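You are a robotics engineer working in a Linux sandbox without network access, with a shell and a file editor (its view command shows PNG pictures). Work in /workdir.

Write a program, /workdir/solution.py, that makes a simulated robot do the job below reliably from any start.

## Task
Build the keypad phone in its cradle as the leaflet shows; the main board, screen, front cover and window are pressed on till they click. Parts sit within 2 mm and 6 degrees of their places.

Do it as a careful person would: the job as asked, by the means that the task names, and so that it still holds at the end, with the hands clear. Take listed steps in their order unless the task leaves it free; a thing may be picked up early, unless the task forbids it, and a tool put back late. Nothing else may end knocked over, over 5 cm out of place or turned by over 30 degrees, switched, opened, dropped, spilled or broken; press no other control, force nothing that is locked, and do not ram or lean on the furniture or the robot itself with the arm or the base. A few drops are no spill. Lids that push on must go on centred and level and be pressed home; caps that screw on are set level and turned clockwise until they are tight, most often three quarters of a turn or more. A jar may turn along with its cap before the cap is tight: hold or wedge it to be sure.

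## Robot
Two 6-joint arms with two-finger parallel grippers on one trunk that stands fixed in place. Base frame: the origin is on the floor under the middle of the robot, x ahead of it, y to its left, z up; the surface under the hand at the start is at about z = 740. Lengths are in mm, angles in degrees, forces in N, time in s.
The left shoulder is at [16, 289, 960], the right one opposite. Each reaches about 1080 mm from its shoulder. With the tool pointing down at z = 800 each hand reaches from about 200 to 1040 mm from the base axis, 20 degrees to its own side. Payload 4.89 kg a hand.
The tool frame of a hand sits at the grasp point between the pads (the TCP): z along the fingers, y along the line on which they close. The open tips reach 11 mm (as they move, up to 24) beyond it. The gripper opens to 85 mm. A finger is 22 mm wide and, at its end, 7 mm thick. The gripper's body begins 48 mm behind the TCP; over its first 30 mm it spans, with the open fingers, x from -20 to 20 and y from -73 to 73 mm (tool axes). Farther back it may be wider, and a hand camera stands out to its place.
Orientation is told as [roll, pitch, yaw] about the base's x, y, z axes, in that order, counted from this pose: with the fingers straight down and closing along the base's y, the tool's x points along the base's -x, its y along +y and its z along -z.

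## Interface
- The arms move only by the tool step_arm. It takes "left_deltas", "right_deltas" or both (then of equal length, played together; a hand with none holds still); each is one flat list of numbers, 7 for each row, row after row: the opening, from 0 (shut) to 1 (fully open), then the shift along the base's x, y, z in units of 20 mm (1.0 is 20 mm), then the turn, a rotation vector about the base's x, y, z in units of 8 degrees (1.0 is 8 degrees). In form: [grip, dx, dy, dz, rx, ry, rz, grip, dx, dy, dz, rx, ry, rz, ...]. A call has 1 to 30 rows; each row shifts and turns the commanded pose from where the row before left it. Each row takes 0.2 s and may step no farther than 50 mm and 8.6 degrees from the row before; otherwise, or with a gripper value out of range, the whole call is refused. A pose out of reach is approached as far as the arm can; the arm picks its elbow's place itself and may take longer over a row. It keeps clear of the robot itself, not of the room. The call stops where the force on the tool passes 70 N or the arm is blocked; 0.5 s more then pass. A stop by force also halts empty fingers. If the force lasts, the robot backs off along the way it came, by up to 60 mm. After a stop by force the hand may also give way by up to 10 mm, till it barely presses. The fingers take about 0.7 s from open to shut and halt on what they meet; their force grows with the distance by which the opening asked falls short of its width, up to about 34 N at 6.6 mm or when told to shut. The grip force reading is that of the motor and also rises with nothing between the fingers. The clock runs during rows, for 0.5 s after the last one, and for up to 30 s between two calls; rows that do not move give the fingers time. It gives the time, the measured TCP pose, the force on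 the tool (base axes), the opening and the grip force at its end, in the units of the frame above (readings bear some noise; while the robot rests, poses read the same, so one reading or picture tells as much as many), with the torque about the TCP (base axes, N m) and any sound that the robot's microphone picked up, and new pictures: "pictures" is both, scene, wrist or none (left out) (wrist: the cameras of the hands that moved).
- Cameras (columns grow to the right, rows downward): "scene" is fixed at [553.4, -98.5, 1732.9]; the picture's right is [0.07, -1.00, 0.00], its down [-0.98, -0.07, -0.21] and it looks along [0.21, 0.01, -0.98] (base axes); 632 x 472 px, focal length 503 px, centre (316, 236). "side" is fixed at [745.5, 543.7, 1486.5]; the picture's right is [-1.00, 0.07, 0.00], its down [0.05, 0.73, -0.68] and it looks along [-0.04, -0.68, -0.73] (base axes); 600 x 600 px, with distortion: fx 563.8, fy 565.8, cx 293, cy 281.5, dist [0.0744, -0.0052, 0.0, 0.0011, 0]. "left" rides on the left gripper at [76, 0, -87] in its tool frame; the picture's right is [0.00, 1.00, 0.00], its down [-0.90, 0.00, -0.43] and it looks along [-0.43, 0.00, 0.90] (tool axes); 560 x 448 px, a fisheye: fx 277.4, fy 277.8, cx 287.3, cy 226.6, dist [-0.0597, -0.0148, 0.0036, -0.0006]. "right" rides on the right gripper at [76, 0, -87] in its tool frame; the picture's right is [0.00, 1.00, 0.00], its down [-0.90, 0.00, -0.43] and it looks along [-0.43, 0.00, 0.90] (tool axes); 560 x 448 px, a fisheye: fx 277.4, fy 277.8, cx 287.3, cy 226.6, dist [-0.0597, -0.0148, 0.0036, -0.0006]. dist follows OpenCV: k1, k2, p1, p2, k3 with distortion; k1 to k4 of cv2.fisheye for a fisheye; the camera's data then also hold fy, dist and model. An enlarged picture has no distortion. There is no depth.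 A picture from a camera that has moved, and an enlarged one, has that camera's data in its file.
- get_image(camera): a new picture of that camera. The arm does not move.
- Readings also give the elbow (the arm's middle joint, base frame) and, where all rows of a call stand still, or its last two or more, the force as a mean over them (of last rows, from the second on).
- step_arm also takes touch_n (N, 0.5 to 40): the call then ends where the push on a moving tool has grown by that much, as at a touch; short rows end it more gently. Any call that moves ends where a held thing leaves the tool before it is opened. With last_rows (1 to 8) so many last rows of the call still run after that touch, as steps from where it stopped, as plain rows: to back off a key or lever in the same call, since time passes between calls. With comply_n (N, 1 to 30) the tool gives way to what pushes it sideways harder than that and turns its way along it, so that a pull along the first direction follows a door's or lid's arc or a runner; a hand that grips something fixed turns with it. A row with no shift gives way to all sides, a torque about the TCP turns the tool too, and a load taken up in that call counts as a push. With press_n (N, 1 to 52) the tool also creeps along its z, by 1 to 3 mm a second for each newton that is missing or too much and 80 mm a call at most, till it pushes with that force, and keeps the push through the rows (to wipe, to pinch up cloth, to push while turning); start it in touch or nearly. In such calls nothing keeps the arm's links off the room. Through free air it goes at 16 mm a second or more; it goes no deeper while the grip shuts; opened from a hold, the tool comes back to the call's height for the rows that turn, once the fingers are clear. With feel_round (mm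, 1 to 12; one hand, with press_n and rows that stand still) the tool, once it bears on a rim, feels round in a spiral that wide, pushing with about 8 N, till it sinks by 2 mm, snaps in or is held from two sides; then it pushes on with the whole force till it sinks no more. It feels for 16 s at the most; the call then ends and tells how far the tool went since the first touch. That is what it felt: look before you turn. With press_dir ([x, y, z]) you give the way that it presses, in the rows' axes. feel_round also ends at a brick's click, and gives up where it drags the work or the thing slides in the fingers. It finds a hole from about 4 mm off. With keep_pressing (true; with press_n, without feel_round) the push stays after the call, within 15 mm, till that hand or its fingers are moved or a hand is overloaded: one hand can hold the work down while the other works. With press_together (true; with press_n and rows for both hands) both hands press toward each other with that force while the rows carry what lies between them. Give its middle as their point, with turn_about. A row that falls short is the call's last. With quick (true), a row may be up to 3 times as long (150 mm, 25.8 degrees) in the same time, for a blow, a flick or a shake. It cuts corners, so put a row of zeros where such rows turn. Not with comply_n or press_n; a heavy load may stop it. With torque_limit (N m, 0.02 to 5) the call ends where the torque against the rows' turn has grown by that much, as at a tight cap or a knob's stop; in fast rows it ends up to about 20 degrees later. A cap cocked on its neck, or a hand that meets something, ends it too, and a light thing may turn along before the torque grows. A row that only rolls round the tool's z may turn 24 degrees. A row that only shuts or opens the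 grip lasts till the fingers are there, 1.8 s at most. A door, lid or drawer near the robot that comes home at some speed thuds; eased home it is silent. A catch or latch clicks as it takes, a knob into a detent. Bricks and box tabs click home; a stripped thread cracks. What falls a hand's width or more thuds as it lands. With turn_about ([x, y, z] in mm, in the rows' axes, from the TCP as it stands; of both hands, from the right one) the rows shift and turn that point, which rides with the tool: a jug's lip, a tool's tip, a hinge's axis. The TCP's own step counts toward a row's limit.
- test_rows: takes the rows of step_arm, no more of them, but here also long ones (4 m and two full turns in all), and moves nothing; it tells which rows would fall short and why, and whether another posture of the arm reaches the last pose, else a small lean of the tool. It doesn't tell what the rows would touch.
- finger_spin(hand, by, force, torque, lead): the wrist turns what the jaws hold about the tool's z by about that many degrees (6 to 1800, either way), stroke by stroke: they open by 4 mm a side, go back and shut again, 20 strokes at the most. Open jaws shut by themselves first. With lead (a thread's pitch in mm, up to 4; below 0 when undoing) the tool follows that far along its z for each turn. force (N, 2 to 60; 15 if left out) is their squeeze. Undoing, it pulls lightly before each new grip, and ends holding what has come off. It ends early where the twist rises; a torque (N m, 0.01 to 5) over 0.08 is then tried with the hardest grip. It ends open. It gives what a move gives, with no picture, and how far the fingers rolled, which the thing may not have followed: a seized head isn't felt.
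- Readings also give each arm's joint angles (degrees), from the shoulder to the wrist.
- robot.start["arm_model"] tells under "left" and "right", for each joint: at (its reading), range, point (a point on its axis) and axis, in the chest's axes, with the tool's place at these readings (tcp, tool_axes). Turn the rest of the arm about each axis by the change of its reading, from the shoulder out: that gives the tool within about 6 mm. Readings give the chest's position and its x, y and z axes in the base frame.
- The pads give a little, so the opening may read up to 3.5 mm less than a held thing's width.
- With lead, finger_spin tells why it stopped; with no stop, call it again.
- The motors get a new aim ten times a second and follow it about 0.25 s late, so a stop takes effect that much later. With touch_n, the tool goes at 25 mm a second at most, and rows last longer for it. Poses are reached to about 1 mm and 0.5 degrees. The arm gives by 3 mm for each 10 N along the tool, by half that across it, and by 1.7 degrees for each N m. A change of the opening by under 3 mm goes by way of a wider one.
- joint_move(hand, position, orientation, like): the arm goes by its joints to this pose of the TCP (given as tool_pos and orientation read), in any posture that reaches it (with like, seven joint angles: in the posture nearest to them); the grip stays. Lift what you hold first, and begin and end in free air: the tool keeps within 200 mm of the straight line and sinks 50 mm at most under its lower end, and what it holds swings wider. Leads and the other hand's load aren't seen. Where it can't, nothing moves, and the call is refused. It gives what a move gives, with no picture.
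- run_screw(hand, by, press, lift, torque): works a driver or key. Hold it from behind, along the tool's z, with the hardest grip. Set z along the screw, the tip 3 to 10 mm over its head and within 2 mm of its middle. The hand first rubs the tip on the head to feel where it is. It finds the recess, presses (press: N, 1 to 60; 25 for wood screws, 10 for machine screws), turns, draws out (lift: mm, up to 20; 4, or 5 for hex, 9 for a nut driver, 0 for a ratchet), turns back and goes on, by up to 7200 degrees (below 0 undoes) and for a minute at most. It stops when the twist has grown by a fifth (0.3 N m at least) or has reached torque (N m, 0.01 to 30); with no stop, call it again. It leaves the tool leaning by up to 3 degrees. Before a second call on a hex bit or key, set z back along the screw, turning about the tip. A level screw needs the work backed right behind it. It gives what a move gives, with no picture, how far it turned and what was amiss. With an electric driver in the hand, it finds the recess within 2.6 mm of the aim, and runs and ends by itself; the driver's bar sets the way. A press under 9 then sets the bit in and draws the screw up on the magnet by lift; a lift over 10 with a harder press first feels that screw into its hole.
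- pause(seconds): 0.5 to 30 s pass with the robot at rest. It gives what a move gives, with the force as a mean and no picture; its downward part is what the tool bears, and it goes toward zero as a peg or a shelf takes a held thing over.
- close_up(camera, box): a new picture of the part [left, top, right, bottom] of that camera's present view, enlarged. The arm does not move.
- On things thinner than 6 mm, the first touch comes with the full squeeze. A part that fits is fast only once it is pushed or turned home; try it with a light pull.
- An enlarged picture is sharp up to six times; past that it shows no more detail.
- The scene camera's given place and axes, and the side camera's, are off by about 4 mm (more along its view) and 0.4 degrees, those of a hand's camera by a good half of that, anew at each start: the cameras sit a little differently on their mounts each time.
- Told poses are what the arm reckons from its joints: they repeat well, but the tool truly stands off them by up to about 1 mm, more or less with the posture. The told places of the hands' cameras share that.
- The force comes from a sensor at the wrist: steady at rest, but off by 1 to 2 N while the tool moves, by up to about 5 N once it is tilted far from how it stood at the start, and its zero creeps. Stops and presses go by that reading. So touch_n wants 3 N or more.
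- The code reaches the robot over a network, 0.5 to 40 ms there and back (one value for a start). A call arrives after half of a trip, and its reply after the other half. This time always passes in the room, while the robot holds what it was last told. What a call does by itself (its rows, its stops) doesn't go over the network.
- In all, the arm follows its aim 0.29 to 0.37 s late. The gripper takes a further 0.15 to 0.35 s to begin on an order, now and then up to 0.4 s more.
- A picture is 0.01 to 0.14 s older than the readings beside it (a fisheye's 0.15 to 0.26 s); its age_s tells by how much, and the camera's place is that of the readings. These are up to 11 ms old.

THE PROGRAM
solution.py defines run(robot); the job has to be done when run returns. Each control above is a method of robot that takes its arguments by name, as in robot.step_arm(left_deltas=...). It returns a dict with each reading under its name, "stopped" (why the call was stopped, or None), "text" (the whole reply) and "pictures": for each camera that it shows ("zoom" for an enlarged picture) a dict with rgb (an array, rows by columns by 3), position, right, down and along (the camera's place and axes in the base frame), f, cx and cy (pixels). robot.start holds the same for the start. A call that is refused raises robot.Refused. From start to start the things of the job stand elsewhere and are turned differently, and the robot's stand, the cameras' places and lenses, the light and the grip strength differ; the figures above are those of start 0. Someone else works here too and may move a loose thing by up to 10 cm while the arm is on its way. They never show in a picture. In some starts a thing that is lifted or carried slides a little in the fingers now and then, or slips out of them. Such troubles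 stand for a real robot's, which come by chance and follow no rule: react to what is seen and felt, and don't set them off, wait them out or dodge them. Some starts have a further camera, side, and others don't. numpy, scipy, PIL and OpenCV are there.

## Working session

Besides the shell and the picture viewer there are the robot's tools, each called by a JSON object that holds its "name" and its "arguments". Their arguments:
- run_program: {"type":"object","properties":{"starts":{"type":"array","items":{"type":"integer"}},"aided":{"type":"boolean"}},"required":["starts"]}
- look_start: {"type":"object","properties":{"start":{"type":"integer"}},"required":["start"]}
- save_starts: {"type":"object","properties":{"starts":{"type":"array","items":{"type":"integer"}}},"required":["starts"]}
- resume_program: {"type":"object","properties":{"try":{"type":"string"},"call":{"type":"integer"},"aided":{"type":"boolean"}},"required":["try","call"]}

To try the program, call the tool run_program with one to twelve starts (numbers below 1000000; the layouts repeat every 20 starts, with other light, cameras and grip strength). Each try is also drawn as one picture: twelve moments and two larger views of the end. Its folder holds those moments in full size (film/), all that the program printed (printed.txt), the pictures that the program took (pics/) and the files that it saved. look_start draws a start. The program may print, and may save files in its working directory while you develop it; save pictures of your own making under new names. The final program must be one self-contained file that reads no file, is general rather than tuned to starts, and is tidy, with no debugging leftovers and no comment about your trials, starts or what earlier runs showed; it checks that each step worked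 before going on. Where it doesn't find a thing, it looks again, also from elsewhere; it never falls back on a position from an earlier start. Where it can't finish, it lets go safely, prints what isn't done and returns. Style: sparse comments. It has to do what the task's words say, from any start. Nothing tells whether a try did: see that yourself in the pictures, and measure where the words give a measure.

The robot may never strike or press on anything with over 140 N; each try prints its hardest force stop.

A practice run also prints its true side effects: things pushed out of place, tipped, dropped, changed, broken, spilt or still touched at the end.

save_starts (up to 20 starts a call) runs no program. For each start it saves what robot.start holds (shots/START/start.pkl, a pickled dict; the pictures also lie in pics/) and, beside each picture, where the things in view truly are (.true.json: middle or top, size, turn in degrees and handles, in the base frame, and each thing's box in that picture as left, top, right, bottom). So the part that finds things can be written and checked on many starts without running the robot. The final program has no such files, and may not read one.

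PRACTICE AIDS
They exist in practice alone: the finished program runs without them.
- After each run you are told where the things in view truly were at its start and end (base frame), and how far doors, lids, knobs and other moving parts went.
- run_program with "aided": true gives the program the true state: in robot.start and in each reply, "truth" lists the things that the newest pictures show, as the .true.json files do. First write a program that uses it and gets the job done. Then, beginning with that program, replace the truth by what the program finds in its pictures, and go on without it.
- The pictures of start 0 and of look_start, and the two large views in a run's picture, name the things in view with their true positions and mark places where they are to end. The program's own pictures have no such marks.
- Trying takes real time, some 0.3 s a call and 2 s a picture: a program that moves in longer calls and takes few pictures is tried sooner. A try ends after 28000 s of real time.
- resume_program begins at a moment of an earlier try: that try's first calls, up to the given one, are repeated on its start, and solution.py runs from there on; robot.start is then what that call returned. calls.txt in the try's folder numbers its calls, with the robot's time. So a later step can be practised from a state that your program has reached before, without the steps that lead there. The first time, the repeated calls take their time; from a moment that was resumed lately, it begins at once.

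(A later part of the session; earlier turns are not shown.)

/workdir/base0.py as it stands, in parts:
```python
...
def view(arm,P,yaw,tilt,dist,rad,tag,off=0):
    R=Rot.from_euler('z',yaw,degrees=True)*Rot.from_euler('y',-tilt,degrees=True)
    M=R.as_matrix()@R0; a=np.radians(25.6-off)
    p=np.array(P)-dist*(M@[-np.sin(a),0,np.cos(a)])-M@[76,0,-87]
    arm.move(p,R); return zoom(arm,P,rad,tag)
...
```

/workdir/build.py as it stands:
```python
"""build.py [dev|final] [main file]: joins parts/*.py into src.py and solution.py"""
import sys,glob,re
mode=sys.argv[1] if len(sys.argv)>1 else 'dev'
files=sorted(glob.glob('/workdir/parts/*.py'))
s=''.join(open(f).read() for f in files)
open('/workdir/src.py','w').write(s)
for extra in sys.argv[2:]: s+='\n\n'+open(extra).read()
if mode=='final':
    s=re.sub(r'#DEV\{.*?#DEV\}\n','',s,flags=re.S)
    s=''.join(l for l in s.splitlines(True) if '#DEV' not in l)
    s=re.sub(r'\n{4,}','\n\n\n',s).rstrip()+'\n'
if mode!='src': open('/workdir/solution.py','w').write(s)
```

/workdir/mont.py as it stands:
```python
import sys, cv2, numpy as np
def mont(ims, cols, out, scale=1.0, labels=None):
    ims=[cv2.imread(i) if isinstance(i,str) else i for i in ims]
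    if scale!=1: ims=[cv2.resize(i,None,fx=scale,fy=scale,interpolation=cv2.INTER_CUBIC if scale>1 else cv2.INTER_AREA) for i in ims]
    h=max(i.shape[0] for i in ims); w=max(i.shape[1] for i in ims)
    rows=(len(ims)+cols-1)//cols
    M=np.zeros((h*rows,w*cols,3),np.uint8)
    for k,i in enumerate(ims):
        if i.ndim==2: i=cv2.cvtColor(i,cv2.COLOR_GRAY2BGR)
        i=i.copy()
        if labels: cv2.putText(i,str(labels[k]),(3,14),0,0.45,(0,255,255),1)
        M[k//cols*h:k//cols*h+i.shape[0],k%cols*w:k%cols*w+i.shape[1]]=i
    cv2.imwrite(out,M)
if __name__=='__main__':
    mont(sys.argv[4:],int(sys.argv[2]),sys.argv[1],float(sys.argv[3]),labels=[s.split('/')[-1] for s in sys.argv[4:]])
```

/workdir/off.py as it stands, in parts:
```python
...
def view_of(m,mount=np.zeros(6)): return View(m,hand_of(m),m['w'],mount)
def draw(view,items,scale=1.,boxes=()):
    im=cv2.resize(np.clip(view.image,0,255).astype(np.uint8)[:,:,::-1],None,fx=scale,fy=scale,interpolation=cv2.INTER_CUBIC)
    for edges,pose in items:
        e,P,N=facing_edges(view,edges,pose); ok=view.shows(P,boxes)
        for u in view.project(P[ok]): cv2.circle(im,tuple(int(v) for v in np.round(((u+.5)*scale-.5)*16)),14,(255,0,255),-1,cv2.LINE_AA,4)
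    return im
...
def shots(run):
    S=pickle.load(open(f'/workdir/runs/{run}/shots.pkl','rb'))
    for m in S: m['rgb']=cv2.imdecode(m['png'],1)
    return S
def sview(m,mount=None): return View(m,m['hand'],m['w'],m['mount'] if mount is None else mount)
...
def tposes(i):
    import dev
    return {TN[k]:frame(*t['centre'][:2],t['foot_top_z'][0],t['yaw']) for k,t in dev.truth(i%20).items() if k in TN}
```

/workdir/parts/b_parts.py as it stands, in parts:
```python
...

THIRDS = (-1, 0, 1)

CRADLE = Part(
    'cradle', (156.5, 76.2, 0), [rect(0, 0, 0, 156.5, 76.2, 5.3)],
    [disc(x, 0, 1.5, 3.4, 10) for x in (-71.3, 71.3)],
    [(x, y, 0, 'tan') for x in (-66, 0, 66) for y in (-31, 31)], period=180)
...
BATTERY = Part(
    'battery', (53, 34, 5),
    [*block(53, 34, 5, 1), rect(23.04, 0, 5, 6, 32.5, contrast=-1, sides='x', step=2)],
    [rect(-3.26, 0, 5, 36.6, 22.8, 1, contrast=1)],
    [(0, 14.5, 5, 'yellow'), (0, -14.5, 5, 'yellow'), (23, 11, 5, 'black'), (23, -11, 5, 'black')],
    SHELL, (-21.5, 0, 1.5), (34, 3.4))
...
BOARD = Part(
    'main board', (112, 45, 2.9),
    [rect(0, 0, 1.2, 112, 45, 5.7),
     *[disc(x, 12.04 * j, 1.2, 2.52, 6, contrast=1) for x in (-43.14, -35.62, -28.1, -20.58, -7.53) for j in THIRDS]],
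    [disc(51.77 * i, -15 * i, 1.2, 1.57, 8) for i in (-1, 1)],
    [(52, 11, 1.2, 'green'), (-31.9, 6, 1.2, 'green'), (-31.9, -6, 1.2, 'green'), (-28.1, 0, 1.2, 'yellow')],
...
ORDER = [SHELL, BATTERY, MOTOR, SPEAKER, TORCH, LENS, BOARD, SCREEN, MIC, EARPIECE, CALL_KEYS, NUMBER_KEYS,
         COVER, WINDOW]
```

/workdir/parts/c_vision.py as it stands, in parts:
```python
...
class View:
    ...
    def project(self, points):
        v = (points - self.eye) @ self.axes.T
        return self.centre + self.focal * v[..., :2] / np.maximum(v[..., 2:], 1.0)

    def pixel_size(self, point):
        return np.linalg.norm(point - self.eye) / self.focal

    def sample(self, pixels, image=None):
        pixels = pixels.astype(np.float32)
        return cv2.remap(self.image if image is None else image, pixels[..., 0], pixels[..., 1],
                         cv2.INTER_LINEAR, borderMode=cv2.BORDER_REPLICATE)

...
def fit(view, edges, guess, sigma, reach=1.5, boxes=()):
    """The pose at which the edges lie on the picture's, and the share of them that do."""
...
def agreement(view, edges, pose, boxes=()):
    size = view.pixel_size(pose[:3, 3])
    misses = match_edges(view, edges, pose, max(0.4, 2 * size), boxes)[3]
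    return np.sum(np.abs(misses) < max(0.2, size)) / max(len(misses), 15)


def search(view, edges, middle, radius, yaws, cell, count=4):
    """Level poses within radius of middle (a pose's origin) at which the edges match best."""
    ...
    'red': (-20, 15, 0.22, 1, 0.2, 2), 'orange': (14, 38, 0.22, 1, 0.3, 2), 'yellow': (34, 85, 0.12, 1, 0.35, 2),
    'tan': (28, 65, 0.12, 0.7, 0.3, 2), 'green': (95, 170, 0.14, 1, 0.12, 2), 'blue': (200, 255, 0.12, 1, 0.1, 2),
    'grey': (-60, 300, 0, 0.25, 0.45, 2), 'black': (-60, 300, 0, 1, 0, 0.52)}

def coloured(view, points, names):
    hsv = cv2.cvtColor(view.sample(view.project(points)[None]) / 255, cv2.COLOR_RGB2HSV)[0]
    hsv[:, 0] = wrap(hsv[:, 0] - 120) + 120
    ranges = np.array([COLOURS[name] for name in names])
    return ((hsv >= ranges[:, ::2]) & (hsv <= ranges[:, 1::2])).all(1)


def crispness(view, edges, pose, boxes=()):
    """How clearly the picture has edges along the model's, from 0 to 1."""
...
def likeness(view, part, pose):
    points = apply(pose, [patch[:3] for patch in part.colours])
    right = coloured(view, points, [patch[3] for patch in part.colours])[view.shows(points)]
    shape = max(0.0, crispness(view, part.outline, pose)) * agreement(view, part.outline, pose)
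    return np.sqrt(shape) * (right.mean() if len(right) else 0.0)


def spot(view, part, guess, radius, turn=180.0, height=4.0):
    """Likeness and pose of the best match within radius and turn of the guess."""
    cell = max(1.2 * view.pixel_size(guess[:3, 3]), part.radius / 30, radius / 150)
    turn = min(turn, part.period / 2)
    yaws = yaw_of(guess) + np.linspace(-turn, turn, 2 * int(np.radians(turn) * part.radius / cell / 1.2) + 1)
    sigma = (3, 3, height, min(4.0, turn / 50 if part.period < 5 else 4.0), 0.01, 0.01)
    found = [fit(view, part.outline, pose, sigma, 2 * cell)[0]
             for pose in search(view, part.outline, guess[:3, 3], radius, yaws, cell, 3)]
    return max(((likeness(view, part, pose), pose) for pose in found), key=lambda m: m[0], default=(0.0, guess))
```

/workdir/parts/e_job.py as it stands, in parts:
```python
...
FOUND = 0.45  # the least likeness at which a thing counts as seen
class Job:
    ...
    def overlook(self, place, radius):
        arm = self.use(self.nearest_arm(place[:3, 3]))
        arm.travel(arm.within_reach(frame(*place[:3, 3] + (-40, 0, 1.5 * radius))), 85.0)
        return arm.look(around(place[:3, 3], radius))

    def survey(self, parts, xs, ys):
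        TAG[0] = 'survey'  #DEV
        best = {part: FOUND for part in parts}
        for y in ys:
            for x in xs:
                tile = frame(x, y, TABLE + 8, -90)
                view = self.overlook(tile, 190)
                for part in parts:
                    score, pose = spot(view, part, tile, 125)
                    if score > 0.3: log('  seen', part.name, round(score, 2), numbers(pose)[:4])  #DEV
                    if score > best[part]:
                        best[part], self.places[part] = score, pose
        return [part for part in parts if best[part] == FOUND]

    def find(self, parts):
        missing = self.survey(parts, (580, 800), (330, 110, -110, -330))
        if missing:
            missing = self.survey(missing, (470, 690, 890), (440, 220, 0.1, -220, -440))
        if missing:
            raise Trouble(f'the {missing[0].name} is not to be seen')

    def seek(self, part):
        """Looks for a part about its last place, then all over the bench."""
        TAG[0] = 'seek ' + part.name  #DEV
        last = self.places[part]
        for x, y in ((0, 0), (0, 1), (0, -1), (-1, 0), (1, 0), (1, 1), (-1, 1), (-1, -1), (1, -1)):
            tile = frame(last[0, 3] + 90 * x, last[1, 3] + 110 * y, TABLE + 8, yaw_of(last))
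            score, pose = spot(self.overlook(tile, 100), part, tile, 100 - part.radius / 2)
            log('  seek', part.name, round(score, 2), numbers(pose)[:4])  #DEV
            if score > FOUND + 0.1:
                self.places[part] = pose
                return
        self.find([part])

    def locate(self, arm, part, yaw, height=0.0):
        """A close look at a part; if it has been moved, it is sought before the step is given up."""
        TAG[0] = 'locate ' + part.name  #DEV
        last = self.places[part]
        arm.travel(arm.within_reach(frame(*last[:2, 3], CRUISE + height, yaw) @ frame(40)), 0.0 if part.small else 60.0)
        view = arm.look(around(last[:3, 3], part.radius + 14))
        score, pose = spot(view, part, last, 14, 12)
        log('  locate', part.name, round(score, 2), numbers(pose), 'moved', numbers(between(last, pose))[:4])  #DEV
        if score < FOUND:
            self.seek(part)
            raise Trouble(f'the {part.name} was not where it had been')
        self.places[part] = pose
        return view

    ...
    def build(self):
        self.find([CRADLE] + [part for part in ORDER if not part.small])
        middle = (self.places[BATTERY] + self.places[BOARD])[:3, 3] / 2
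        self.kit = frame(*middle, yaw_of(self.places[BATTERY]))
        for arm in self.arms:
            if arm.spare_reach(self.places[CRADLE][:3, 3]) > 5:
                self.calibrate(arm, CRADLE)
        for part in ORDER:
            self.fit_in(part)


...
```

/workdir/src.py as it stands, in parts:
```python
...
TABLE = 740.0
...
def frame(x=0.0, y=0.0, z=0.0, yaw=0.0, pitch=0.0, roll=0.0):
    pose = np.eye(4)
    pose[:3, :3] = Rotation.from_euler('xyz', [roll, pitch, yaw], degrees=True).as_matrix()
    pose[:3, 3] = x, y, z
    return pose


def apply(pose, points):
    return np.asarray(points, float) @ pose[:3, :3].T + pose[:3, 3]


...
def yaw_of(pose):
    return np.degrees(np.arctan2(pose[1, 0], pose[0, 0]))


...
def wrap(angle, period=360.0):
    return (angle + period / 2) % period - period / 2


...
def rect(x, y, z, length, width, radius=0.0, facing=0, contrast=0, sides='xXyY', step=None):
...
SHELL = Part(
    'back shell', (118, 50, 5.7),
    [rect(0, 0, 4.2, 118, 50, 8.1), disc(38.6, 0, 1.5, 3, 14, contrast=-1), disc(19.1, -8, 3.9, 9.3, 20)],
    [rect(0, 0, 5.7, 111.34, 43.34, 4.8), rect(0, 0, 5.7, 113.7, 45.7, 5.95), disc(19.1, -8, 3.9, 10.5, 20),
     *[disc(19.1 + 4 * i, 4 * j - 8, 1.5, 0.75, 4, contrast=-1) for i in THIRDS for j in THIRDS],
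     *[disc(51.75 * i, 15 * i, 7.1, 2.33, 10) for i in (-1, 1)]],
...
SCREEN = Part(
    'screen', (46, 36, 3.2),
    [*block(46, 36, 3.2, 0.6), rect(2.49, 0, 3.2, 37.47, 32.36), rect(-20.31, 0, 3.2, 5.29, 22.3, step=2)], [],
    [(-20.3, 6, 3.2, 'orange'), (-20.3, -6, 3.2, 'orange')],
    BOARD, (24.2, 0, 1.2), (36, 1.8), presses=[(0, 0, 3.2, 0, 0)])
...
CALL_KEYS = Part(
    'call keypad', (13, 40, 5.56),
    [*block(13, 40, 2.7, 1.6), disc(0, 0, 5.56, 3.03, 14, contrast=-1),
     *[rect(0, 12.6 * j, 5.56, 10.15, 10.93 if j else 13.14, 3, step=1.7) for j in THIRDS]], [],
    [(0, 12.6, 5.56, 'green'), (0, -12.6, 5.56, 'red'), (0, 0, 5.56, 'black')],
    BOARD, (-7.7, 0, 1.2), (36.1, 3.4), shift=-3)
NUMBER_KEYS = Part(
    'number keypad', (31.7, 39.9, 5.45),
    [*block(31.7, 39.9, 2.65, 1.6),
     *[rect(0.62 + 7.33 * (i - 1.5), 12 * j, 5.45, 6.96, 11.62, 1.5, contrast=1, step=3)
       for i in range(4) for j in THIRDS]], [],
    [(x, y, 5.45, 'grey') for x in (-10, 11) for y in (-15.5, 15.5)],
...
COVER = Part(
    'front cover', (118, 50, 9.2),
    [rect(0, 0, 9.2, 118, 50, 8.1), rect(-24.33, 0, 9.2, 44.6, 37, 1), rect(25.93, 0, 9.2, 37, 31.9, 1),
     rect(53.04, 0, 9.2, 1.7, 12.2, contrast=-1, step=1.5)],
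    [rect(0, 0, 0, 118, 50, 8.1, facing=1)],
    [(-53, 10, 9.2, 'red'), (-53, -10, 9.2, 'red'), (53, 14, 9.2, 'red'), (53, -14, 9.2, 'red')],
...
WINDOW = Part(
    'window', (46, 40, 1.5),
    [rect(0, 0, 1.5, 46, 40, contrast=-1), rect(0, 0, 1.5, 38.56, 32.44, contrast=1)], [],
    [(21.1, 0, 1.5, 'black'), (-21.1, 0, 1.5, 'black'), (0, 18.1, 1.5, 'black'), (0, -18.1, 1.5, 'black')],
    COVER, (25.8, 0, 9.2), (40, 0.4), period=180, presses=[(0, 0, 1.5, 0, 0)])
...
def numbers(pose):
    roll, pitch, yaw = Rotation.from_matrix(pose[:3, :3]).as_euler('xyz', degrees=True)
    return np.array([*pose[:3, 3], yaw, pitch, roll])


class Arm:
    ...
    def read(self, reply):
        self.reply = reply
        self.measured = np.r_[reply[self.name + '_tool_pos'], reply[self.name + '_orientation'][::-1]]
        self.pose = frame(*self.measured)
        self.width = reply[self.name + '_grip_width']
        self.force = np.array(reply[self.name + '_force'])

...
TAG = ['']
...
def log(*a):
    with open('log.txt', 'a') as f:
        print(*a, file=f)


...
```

View /workdir/v/a.png

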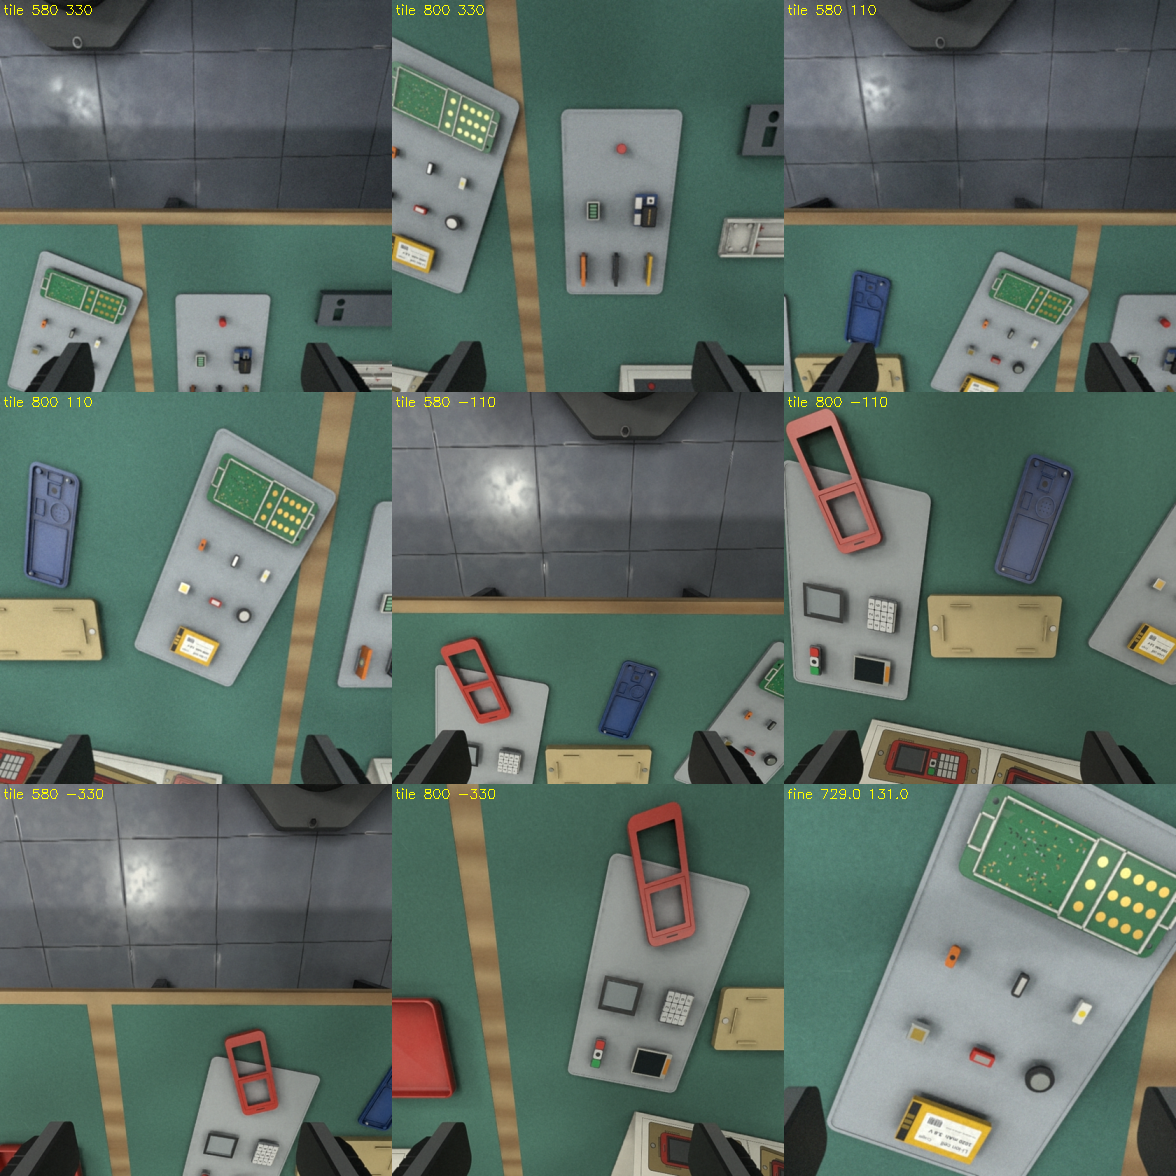

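```bash
cd /workdir && python3 - <<'E'
p='/workdir/parts/b_parts.py'; s=open(p).read()
s=s.replace("""    [(0, 14.5, 5, 'yellow'), (0, -14.5, 5, 'yellow'), (23, 11, 5, 'black'), (23, -11, 5, 'black')],""","""    [(0, 14.5, 5, 'yellow'), (0, -14.5, 5, 'yellow'), (23, 11, 5, 'black'), (23, -11, 5, 'black'),
     (23, 0, 5, 'yellow')],""")
open(p,'w').write(s)
p='/workdir/parts/c_vision.py'; s=open(p).read()
s=s.replace("height=4.0):","height=0.3):").replace("(right.mean() if len(right) else 0.0)","(right.mean() ** 1.5 if len(right) else 0.0)")
open(p,'w').write(s)
E
python3 build.py dev && cat > t4.py <<'E'
from off import *
for i in [int(a) for a in sys.argv[1:]] or (*range(10),11,12):
    S=shots(f'016_start{i}'); T=tposes(i); t0=time.time(); line=f'{i} '; V=[sview(m) for m in S]
    for p in ORDER:
        good=[0];bad=[0];flip=[0]
        for m,v in zip(S,V):
            if (m['tag'][0]=='f')!=p.small: continue
            x,y=[float(v) for v in m['tag'].split()[1:]]
            sc,pose=spot(v,p,frame(x,y,748,-90),95 if p.small else 125)
            (bad if np.linalg.norm((pose-T[p])[:2,3])>14 else good if abs(wrap(yaw_of(pose)-yaw_of(T[p]),p.period))<10 else flip).append(sc)
        line+=f'|{p.name[:4]} {max(good)*100:.0f}'+(f' b{max(bad)*100:.0f}' if max(bad) else '')+(f' F{max(flip)*100:.0f}' if max(flip) else '')
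    print(line,round(time.time()-t0))
E
(python3 t4.py 0 1 2 3 4 5 & python3 t4.py 6 7 8 9 11 12; wait)
```

```text
6 |back 86 b3|batt 87 b25|vibr 96|loud 94|torc 89|came 78|main 91 b20|scre 99 b40|micr 89|earp 94|call 84 b32 F16|numb 69 b27|fron 98 b40|wind 85 b67 21
7 |back 59 b40|batt 94 b33|vibr 94|loud 90|torc 96|came 86|main 86 b18|scre 93|micr 89|earp 93|call 76 b26|numb 58 b30|fron 90 b4|wind 0 b58 24
8 |back 80 b13|batt 93 b33|vibr 97|loud 94|torc 95|came 79|main 91 b52|scre 95|micr 90|earp 97|call 77 b32|numb 56 b34|fron 93 b3|wind 80 b58 23
9 |back 82|batt 93 b39|vibr 97|loud 95|torc 96|came 89|main 92 b20|scre 97|micr 90|earp 87|call 80 b31|numb 73 b38|fron 97 b35|wind 72 b54 23
11 |back 75 b27|batt 93 b32|vibr 97|loud 95|torc 94|came 88|main 91 b18|scre 97|micr 90|earp 90|call 80 b36 F15|numb 60 b35|fron 97 b67|wind 91 b69 26
12 |back 74 b18|batt 94 b41|vibr 95|loud 92|torc 95|came 77|main 89 b20|scre 82 b45|micr 88|earp 93|call 0 b34 F15|numb 71 b13|fron 96 b36|wind 76 b60 25
0 |back 82 b26|batt 83 b34|vibr 94|loud 92|torc 90|came 72|main 86 b51|scre 95|micr 94|earp 83|call 79 b32|numb 67 b20|fron 96 b11|wind 72 b62 25
1 |back 74 b32|batt 87 b30|vibr 95|loud 91|torc 91|came 81|main 87 b14|scre 77 b20|micr 92|earp 94|call 0 b30 F15|numb 51 b47|fron 93 b65|wind 73 b78 25
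2 |back 75|batt 91 b20|vibr 94|loud 89|torc 94|came 89|main 89 b19|scre 98|micr 96|earp 87|call 0 b57 F15|numb 60 b31 F49|fron 96 b37|wind 67 b56 24
3 |back 73 b27|batt 95 b36|vibr 97|loud 93|torc 92|came 87|main 93 b4|scre 99|micr 94|earp 95|call 0 b63|numb 62 b41|fron 97 b35|wind 76 b60 21
4 |back 69|batt 93 b34|vibr 96|loud 93|torc 95|came 87|main 92 b21|scre 99|micr 90|earp 88|call 84 b33|numb 83 b44|fron 92 b41|wind 81 b58 26
5 |back 80 b5|batt 91 b21|vibr 96|loud 93|torc 91|came 89|main 84 b36|scre 98|micr 90|earp 94|call 83 b54|numb 64 b24|fron 96 b34|wind 88 b63 26
```

```bash
cd /workdir && python3 - <<'E'
p='/workdir/parts/c_vision.py'; s=open(p).read()
old=s[s.index("    found = [fit(view, part.outline"):s.index("    return max(((likeness")]
new='''    poses = search(view, part.outline, guess[:3, 3], radius, yaws, cell, 3)
    if turn > 90:
        poses += [pose @ frame(yaw=180) for pose in poses]
    found = [fit(view, part.outline, pose, sigma, 2 * cell)[0] for pose in poses]
'''
s=s.replace(old,new); open(p,'w').write(s)
E
python3 build.py dev; cat > t5.py <<'E'
from off import *
ims=[];lab=[]
def crop(v,p,pose,k=4,h=150):
    im=draw(v,[(p.outline,pose)],k); 
    for u in v.project(apply(pose,[c[:3] for c in p.colours])): cv2.circle(im,tuple(int(a) for a in (u+.5)*k),3,(255,255,0),-1)
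    c=(v.project(pose[:3,3])*k).astype(int); return np.pad(im,((h,h),(h,h),(0,0)))[c[1]:c[1]+2*h,c[0]:c[0]+2*h]
if __name__=='__main__':
  for i,p in ((1,WINDOW),(7,WINDOW),(11,WINDOW),(1,NUMBER_KEYS),(7,SHELL)):
    S=shots(f'016_start{i}'); t=tposes(i)[p]; best=[]
    for m in S:
        if m['tag'][0]=='f': continue
        x,y=[float(v) for v in m['tag'].split()[1:]]; v=sview(m)
        sc,pose=spot(v,p,frame(x,y,748,-90),125); best.append((sc,pose,v,np.abs(t[:2,3]-(x,y)).max()))
    for sc,pose,v,d in sorted(best,key=lambda b:-b[0])[:3]: ims.append(crop(v,p,pose)); lab.append(f'{i} {sc:.2f}')
  mont(ims,5,'v/a.png',1,lab)
E
python3 t5.py
```

```text
(no output)
```

View /workdir/v/a.png

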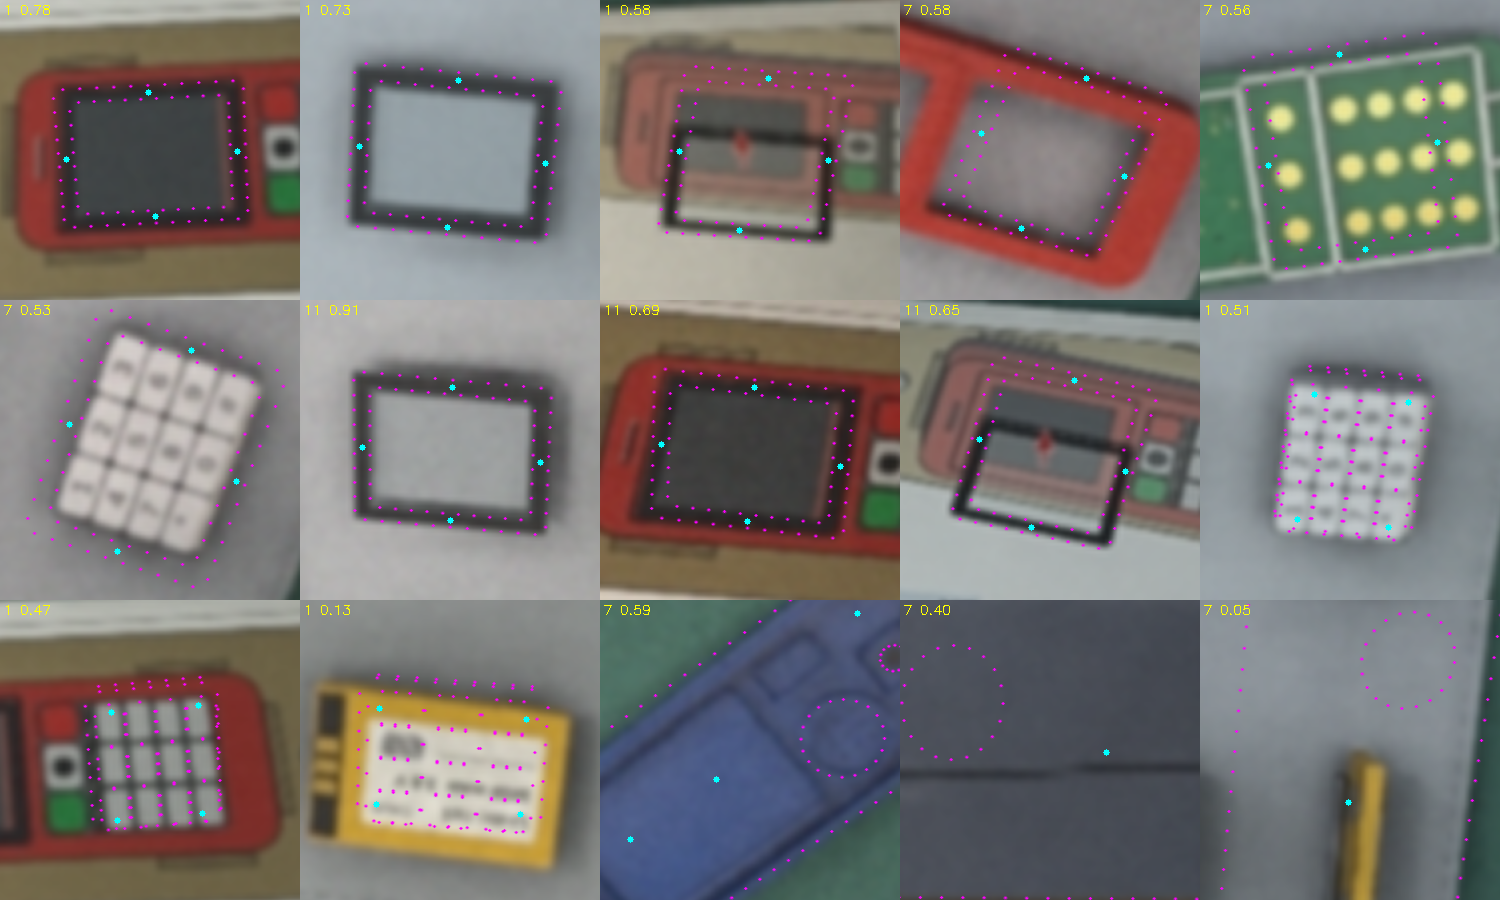

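```bash
cd /workdir && python3 - <<'E'
p='/workdir/parts/c_vision.py'; s=open(p).read()
old=s[s.index("def spot("):]
new='''def on_bench(view, part, pose):
    """The share of bare mat or kit board round a part; the leaflet's drawings have little."""
    ring = apply(pose, rect(0, 0, -4, part.size[0] + 16, part.size[1] + 16, step=6)[:, :3])
    return np.mean(coloured(view, ring, ['green']) | coloured(view, ring, ['dull']))


def spot(view, part, guess, radius, turn=180.0, height=0.3, loose=False):
    """Likeness and pose of the best match within radius and turn of the guess."""
    cell = max(1.1 * view.pixel_size(guess[:3, 3]), part.radius / 35, radius / 150)
    turn = min(turn, part.period / 2)
    yaws = yaw_of(guess) + np.linspace(-turn, turn, 2 * int(np.radians(turn) * part.radius / cell / 1.2) + 1)
    sigma = (3, 3, height, 0.01 if part.period < 5 else 4, 0.01, 0.01)
    poses = search(view, part.outline, guess[:3, 3], radius, yaws, cell, 6 if loose else 2)
    if turn > 90:
        poses += [pose @ frame(yaw=180) for pose in poses]
    best = 0.0, guess
    for pose in poses:
        pose = fit(view, part.outline, pose, sigma, 2 * cell)[0]
        score = likeness(view, part, pose) * (min(1.0, on_bench(view, part, pose) + 0.35) if loose else 1.0)
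        if score > best[0]:
            best = score, pose
    return best


'''
s=s.replace(old,new)
s=s.replace("""'black': (-60, 300, 0, 1, 0, 0.52)}""","""'black': (-60, 300, 0, 0.6, 0, 0.52), 'dull': (-60, 300, 0, 0.22, 0, 2)}""")
open(p,'w').write(s)
E
python3 build.py dev; sed -i 's/95 if p.small else 125)/95 if p.small else 125,loose=True)/; s/for p in ORDER:/for p in (SHELL,BOARD,SCREEN,CALL_KEYS,NUMBER_KEYS,COVER,WINDOW):/' t4.py; (python3 t4.py 0 1 2 3 4 5 & python3 t4.py 6 7 8 9 11 12; wait)
```

```text
0 |back 82 b25|main 85 b52|scre 95|call 79 b33|numb 66 b32|fron 96 b13|wind 72 b62 28
1 |back 73 b31|main 90 b14|scre 76 b19|call 80 b43|numb 51 b22|fron 93 b47|wind 73 b58 30
2 |back 75 b3|main 93 b17|scre 98|call 79 b42|numb 60 b22|fron 96 b53|wind 68 b56 28
3 |back 73 b33|main 93 b5|scre 99|call 83 b42|numb 62 b41|fron 97 b51|wind 76 b55 28
4 |back 69|main 93 b14|scre 99 b47|call 83 b31|numb 83 b44|fron 91 b31|wind 80 b55 28
5 |back 80 b15|main 89 b36|scre 98|call 83 b39|numb 65 b29|fron 96 b35|wind 88 b65 27
6 |back 85 b3|main 91 b14|scre 99 b48|call 84 b33|numb 71 b40|fron 98 b39|wind 84 b54 31
7 |back 55 b38|main 83 b16|scre 93 b38|call 76 b27|numb 58 b30|fron 90 b11|wind 52 b55 31
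8 |back 72 b18|main 91 b53|scre 95 b39|call 77 b32|numb 56 b38|fron 93 b5|wind 80 b60 28
9 |back 75 b38|main 92 b15|scre 97|call 80 b33|numb 74 b33|fron 97 b31|wind 72 b55 29
11 |back 28 b31|main 91 b15|scre 97 b44|call 82 b45|numb 60 b26|fron 97 b59|wind 89 b65 27
12 |back 36 b44|main 91 b13|scre 82 b45|call 77 b33|numb 71 b27|fron 97 b35|wind 76 b60 29
```

```bash
cd /workdir && sed -i "s/'green': (95, 170,/'green': (95, 195,/" parts/c_vision.py && python3 build.py dev && cat > t6.py <<'E'
from t5 import *
for i,p in ((7,WINDOW),(2,WINDOW),(7,SHELL),(11,SHELL),(1,NUMBER_KEYS)):
    S=shots(f'016_start{i}'); t=tposes(i)[p]; cs=[np.array([float(v) for v in m['tag'].split()[1:]]) for m in S]
    k=min(range(8),key=lambda k:np.abs(cs[k]-t[:2,3]).max()); v=sview(S[k]); t[2,3]=748
    sc,pose=spot(v,p,t,14,10); print(i,p.name,sc,crispness(v,p.outline,pose),agreement(v,p.outline,pose),on_bench(v,p,pose),v.noise,six(pose))
    print(v.sample(v.project(apply(pose,[c[:3] for c in p.colours]))[None])[0].round().tolist())
    ims.append(crop(v,p,pose,3))
M=pickle.load(open('runs/006_start3/meta.pkl','rb')); T=tposes(3)
for p,tag in ((NUMBER_KEYS,'num'),(CALL_KEYS,'call'),(WINDOW,'win'),(SCREEN,'scr'),(COVER,'cov')):
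    I=[i for i,m in enumerate(M) if tag in m['tag']]; print(tag,I,{m['tag'] for m in M} if not I else '')
    if not I: continue
    v=view_of(M[I[0]]); sc,pose=spot(v,p,T[p],14,10,4); pose,q=fit(v,p.edges,pose,(2,2,4,2,1,1)); print(p.name,sc,q,six(pose))
    ims.append(cv2.resize(draw(v,[(p.edges,pose)],1),(300,300),interpolation=cv2.INTER_AREA))
mont(ims,5,'v/a.png')
E
python3 t6.py
```

```text
7 window 0.5198314702367066 0.5854869744716547 0.46153846153846156 1.0 1.7203930616378784 [ 724.37 -359.13  747.44 -107.94    0.     -0.  ]
[[85.0, 81.0, 80.0], [80.0, 77.0, 76.0], [83.0, 80.0, 78.0], [86.0, 83.0, 83.0]]
2 window 0.6778814557710545 0.8146094297751402 0.5641025641025641 1.0 1.4311707019805908 [ 617.82 -272.79  747.19  -88.27   -0.     -0.  ]
[[61.0, 63.0, 62.0], [57.0, 59.0, 58.0], [58.0, 60.0, 60.0], [60.0, 62.0, 61.0]]
7 back shell 0.6079819955016643 0.5594583238874163 0.6607142857142857 1.0 1.6335631608963013 [ 615.69 -105.92  747.69  128.9     0.      0.  ]
[[75.0, 92.0, 137.0], [71.0, 88.0, 134.0], [79.0, 88.0, 120.0], [77.0, 87.0, 121.0]]
11 back shell 0.6783926112430918 0.6694058690752301 0.6875 1.0 1.0152020454406738 [775.45 121.39 747.1  -89.18   0.    -0.  ]
[[53.0, 73.0, 117.0], [48.0, 70.0, 117.0], [46.0, 68.0, 114.0], [59.0, 77.0, 119.0]]
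1 number keypad 0.5059501406141843 0.4050760269165039 0.6319444444444444 1.0 1.089072346687317 [ 845.56 -290.41  747.97  -95.33    0.     -0.  ]
[[187.0, 194.0, 196.0], [189.0, 196.0, 197.0], [186.0, 193.0, 196.0], [188.0, 194.0, 196.0]]
num [] {'battery', 'board', 'shell', 'cradle2', 'mic', 'motor', 'earpiece', 'torch', 'cover', 'cradle', 'camera', 'speaker'}
call [] {'battery', 'board', 'shell', 'cradle2', 'mic', 'motor', 'earpiece', 'torch', 'cover', 'cradle', 'camera', 'speaker'}
win [] {'battery', 'board', 'shell', 'cradle2', 'mic', 'motor', 'earpiece', 'torch', 'cover', 'cradle', 'camera', 'speaker'}
scr [] {'battery', 'board', 'shell', 'cradle2', 'mic', 'motor', 'earpiece', 'torch', 'cover', 'cradle', 'camera', 'speaker'}
cov [96, 97, 98, 99, 100, 101, 102, 103, 104, 105, 106, 107] 
front cover 0.9797446316838991 1.0 [ 580.12 -186.75  743.87 -105.97    0.13   -0.15]
```

View /workdir/v/a.png

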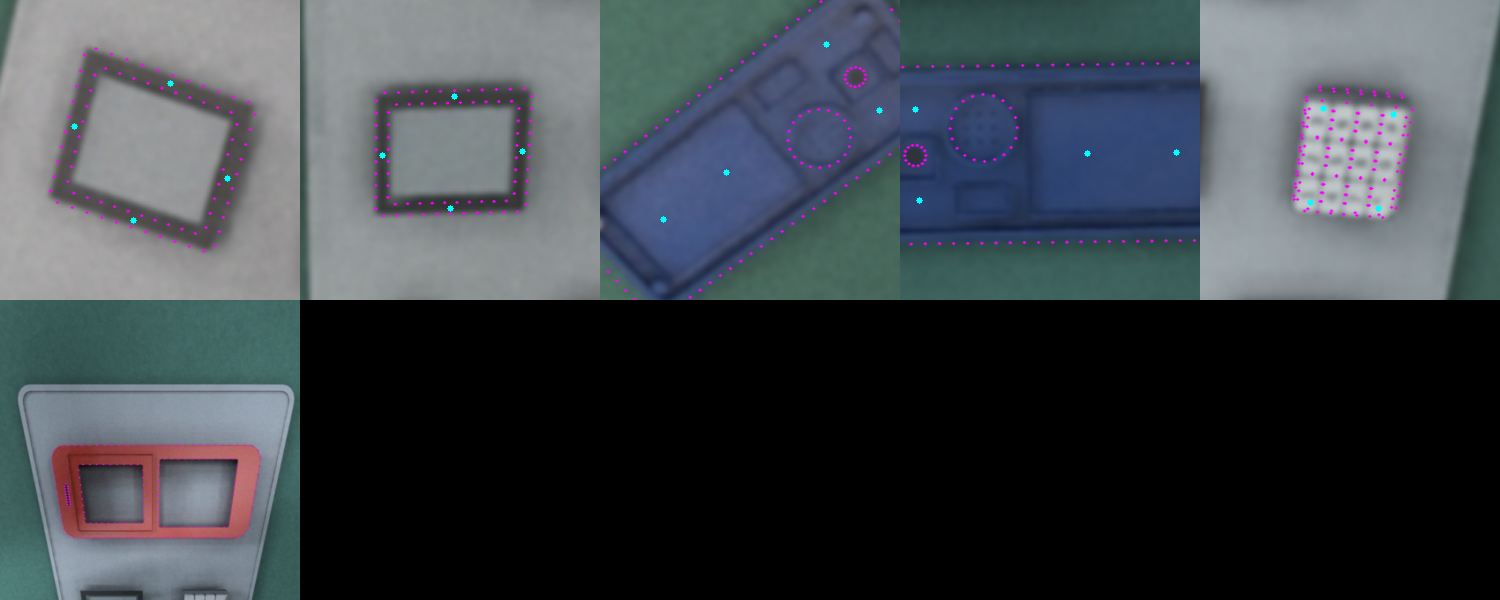

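```bash
cd /workdir && cat > t7.py <<'E'
from t5 import *
M=pickle.load(open('runs/005_start0/meta.pkl','rb')); T=tposes(0)
for p,tag in ((NUMBER_KEYS,'num'),(CALL_KEYS,'call'),(WINDOW,'win'),(SCREEN,'scr')):
    I=[i for i,m in enumerate(M) if tag in m['tag']]; print(tag,I)
    for i in I[:2]:
        v=view_of(M[i]); sc,pose=spot(v,p,T[p],14,10,4); pose,q=fit(v,p.edges,pose,(2,2,4,2,.3,.3)); print(p.name,round(sc,2),q,six(pose))
        ims.append(crop(v,p,pose,1.5 if v.pixel_size(pose[:3,3])>.15 else 1,200)); lab.append(i)
mont(ims,4,'v/a.png',1,lab)
E
python3 t7.py
```

```text
num [93, 100, 107, 114]
number keypad 0.95 0.9296875 [ 777.61 -223.72  754.56 -101.86   -0.04    0.03]
number keypad 0.78 0.9197080291970803 [ 777.76 -225.24  753.   -101.76    0.18   -0.02]
call [94, 101, 108, 115]
call keypad 0.87 0.9107142857142857 [ 835.35 -314.86  753.98 -101.81   -0.      0.02]
call keypad 0.8 0.8217054263565892 [ 835.79 -317.    752.59 -101.71    0.12    0.  ]
win [96, 103, 110, 117]
window 0.88 0.9230769230769231 [ 764.15 -289.98  751.3  -101.76    0.02   -0.03]
window 0.98 1.0 [ 765.11 -287.95  750.28 -101.67   -0.03   -0.07]
scr [95, 102, 109, 116]
screen 0.96 0.99 [ 849.91 -246.47  751.72 -101.82   -0.     -0.  ]
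screen 0.94 0.9724770642201835 [ 849.87 -246.85  752.07 -101.9    -0.13   -0.04]
```

View /workdir/v/a.png

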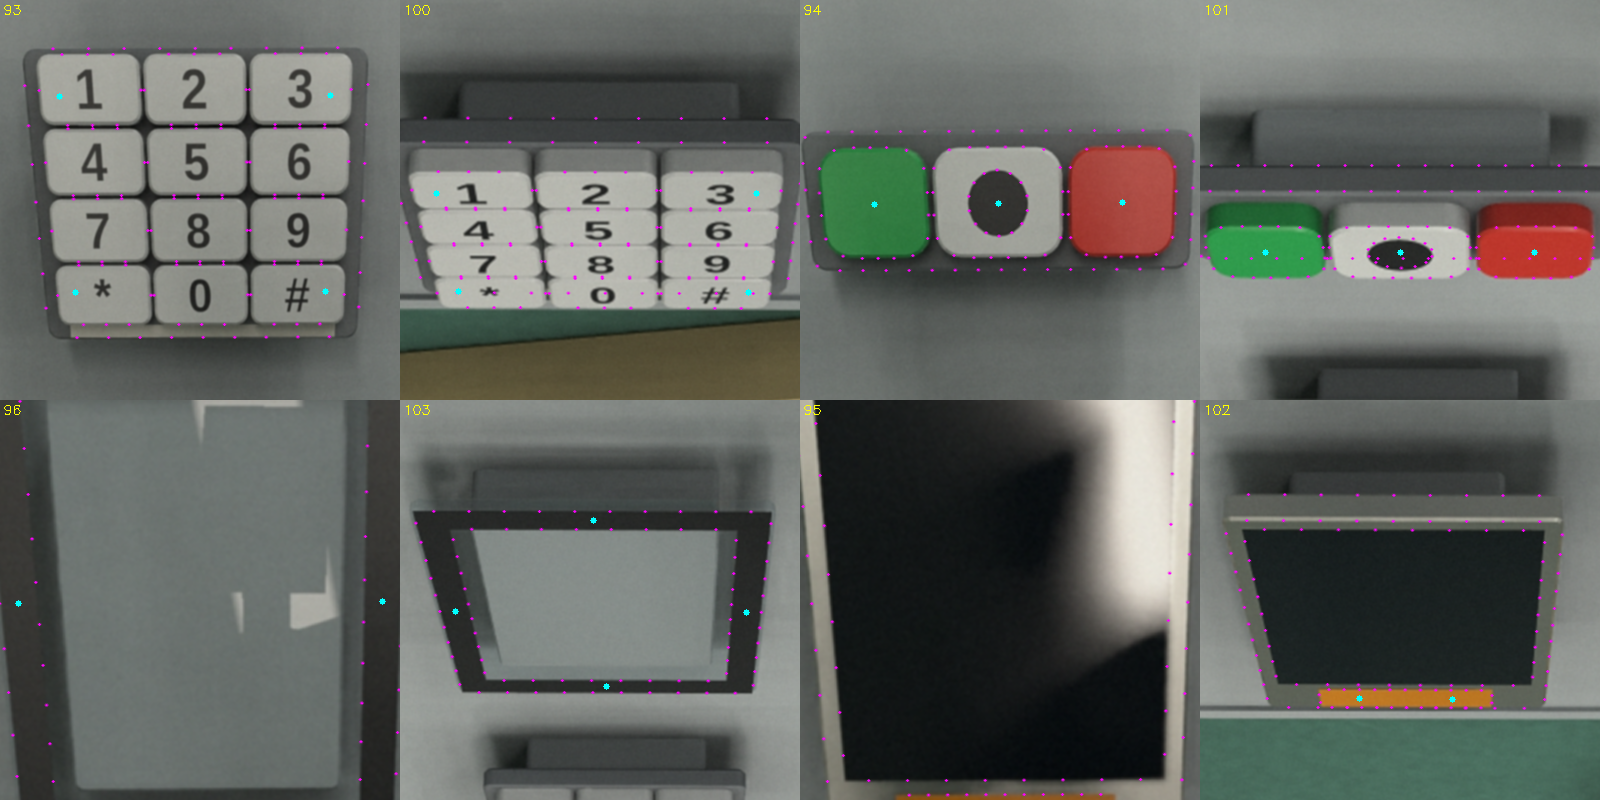

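```bash
cd /workdir && python3 - <<'E'
p='/workdir/parts/c_vision.py'; s=open(p).read()
old=s[s.index("def spot("):]
new='''def spot(view, part, guess, radius, turn=180.0, height=None, taken=None):
    """Likeness and pose of the best match within radius and turn of the guess.

    With taken, the places of other parts, it must lie apart from these on the bench.
    """
    cell = max(1.1 * view.pixel_size(guess[:3, 3]), part.radius / 35, radius / 150)
    turn = min(turn, part.period / 2)
    yaws = yaw_of(guess) + np.linspace(-turn, turn, 2 * int(np.radians(turn) * part.radius / cell / 1.2) + 1)
    sigma = (3, 3, height or part.radius / 40, 0.01 if part.period < 5 else 4, 0.01, 0.01)
    poses = search(view, part.outline, guess[:3, 3], radius, yaws, cell, 2 if taken is None else 6)
    if turn > 90:
        poses += [pose @ frame(yaw=180) for pose in poses]
    best = 0.0, guess
    for pose in poses:
        if any(other.covers(place, pose[:3, 3]) for other, place in (taken or {}).items()):
            continue
        pose = fit(view, part.outline, pose, sigma, 2 * cell)[0]
        score = likeness(view, part, pose)
        if taken is not None:
            score *= min(1.0, on_bench(view, part, pose) + 0.35)
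        if score > best[0]:
            best = score, pose
    return best


'''
s=s.replace(old,new); open(p,'w').write(s)
p='/workdir/parts/b_parts.py'; s=open(p).read()
s=s.replace("""

THIRDS =""","""
    def covers(self, pose, point, margin=0.0):
        return (np.abs(apply(np.linalg.inv(pose), point)[:2]) < np.array(self.size[:2]) / 2 + margin).all()


THIRDS =""")
open(p,'w').write(s)
p='/workdir/parts/e_job.py'; s=open(p).read()
old=s[s.index("    def survey("):s.index("    def find(")]
new='''    def others(self, part):
        return {other: place for other, place in self.places.items() if other is not part and other not in self.seats}

    def survey(self, parts, xs, ys):
        TAG[0] = 'survey'  #DEV
        tiles = [frame(x, y, TABLE + 7, -90) for y in ys for x in xs]
        views = [self.overlook(tile, 190) for tile in tiles]
        missing = []
        for part in parts:
            matches = [spot(view, part, tile, 125, taken=self.others(part)) for view, tile in zip(views, tiles)]
            score, pose = max(matches, key=lambda match: match[0])
            log('  seen', part.name, np.sort([m[0] for m in matches])[::-1][:4], numbers(pose)[:4])  #DEV
            if score > FOUND:
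                self.places[part] = pose
            else:
                missing.append(part)
        return missing

'''
s=s.replace(old,new).replace("tile, 100 - part.radius / 2)","tile, 100 - part.radius / 2, taken=self.others(part))").replace("spot(view, part, last, 14, 12)","spot(view, part, last, 14, 12, 3.0)")
s=s.replace("""        middle = (self.places[BATTERY] + self.places[BOARD])[:3, 3] / 2
""","""        self.places[CRADLE] = self.places[CRADLE] @ frame(yaw=180 * (wrap(yaw_of(self.places[CRADLE])) > 0))
        if abs(wrap(yaw_of(self.places[NUMBER_KEYS]) - yaw_of(self.places[SCREEN]))) > 90:
            self.places[NUMBER_KEYS] = self.places[NUMBER_KEYS] @ frame(yaw=180)
        middle = (self.places[BATTERY] + self.places[BOARD])[:3, 3] / 2
""")
open(p,'w').write(s)
E
python3 build.py dev
```

```text
(no output)
```

{"name": "run_program", "arguments": {"starts": [3]}}

```text
start 3: the program ran to its end; ended at 183 s after 77 calls; force stops 0; side effects: none; picture: runs/017_start3/film.png
truly, at the start (base frame, mm): back shell middle [584.0, 42.0, 745.0], turned -39.0 degrees; slim battery middle [723.0, 245.0, 754.0], turned -97.0 degrees; round loudspeaker middle [669.0, 290.0, 754.0], turned -97.0 degrees; vibration motor middle [664.0, 252.0, 754.0], turned -97.0 degrees; square camera middle [659.0, 212.0, 754.0], turned -97.0 degrees; torch lamp middle [619.0, 296.0, 754.0], turned -97.0 degrees; earpiece middle [614.0, 258.0, 753.0], turned -97.0 degrees; microphone middle [609.0, 218.0, 753.0], turned -97.0 degrees; number keypad middle [668.0, -177.0, 754.0], turned -106.0 degrees; call keypad middle [719.0, -273.0, 754.0], turned -106.0 degrees; main board middle [552.0, 266.0, 752.0], turned -97.0 degrees; small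 screen middle [738.0, -206.0, 753.0], turned -106.0 degrees; front cover middle [579.0, -189.0, 749.0], turned -106.0 degrees; screen window middle [649.0, -243.0, 752.0], turned -106.0 degrees; fascia parts board middle [649.0, -209.0, 745.0], turned -106.0 degrees; charge display middle [655.0, 435.0, 754.0], turned -90.0 degrees
truly, at the end (base frame, mm): back shell middle [690.0, 9.0, 757.0], turned -90.0 degrees; slim battery middle [724.0, 244.0, 754.0], turned -97.0 degrees; round loudspeaker middle [669.0, 290.0, 754.0], turned -97.0 degrees; vibration motor middle [664.0, 252.0, 754.0], turned -97.0 degrees; square camera middle [659.0, 212.0, 754.0], turned -97.0 degrees; torch lamp middle [619.0, 296.0, 754.0], turned -97.0 degrees; earpiece middle [614.0, 258.0, 753.0], turned -97.0 degrees; microphone middle [609.0, 218.0, 753.0], turned -97.0 degrees; number keypad middle [668.0, -177.0, 754.0], turned -106.0 degrees; call keypad middle [719.0, -273.0, 754.0], turned -106.0 degrees; main board middle [552.0, 266.0, 752.0], turned -97.0 degrees; small screen middle [738.0, -206.0, 753.0], turned -106.0 degrees; front cover middle [579.0, -189.0, 749.0], turned -106.0 degrees; screen window middle [649.0, -243.0, 752.0], turned -106.0 degrees; button cap middle [588.0, 465.0, 756.0], turned -90.0 degrees; charging board middle [655.0, 497.0, 758.0], turned -90.0 degrees
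the battery is not in the hand
```

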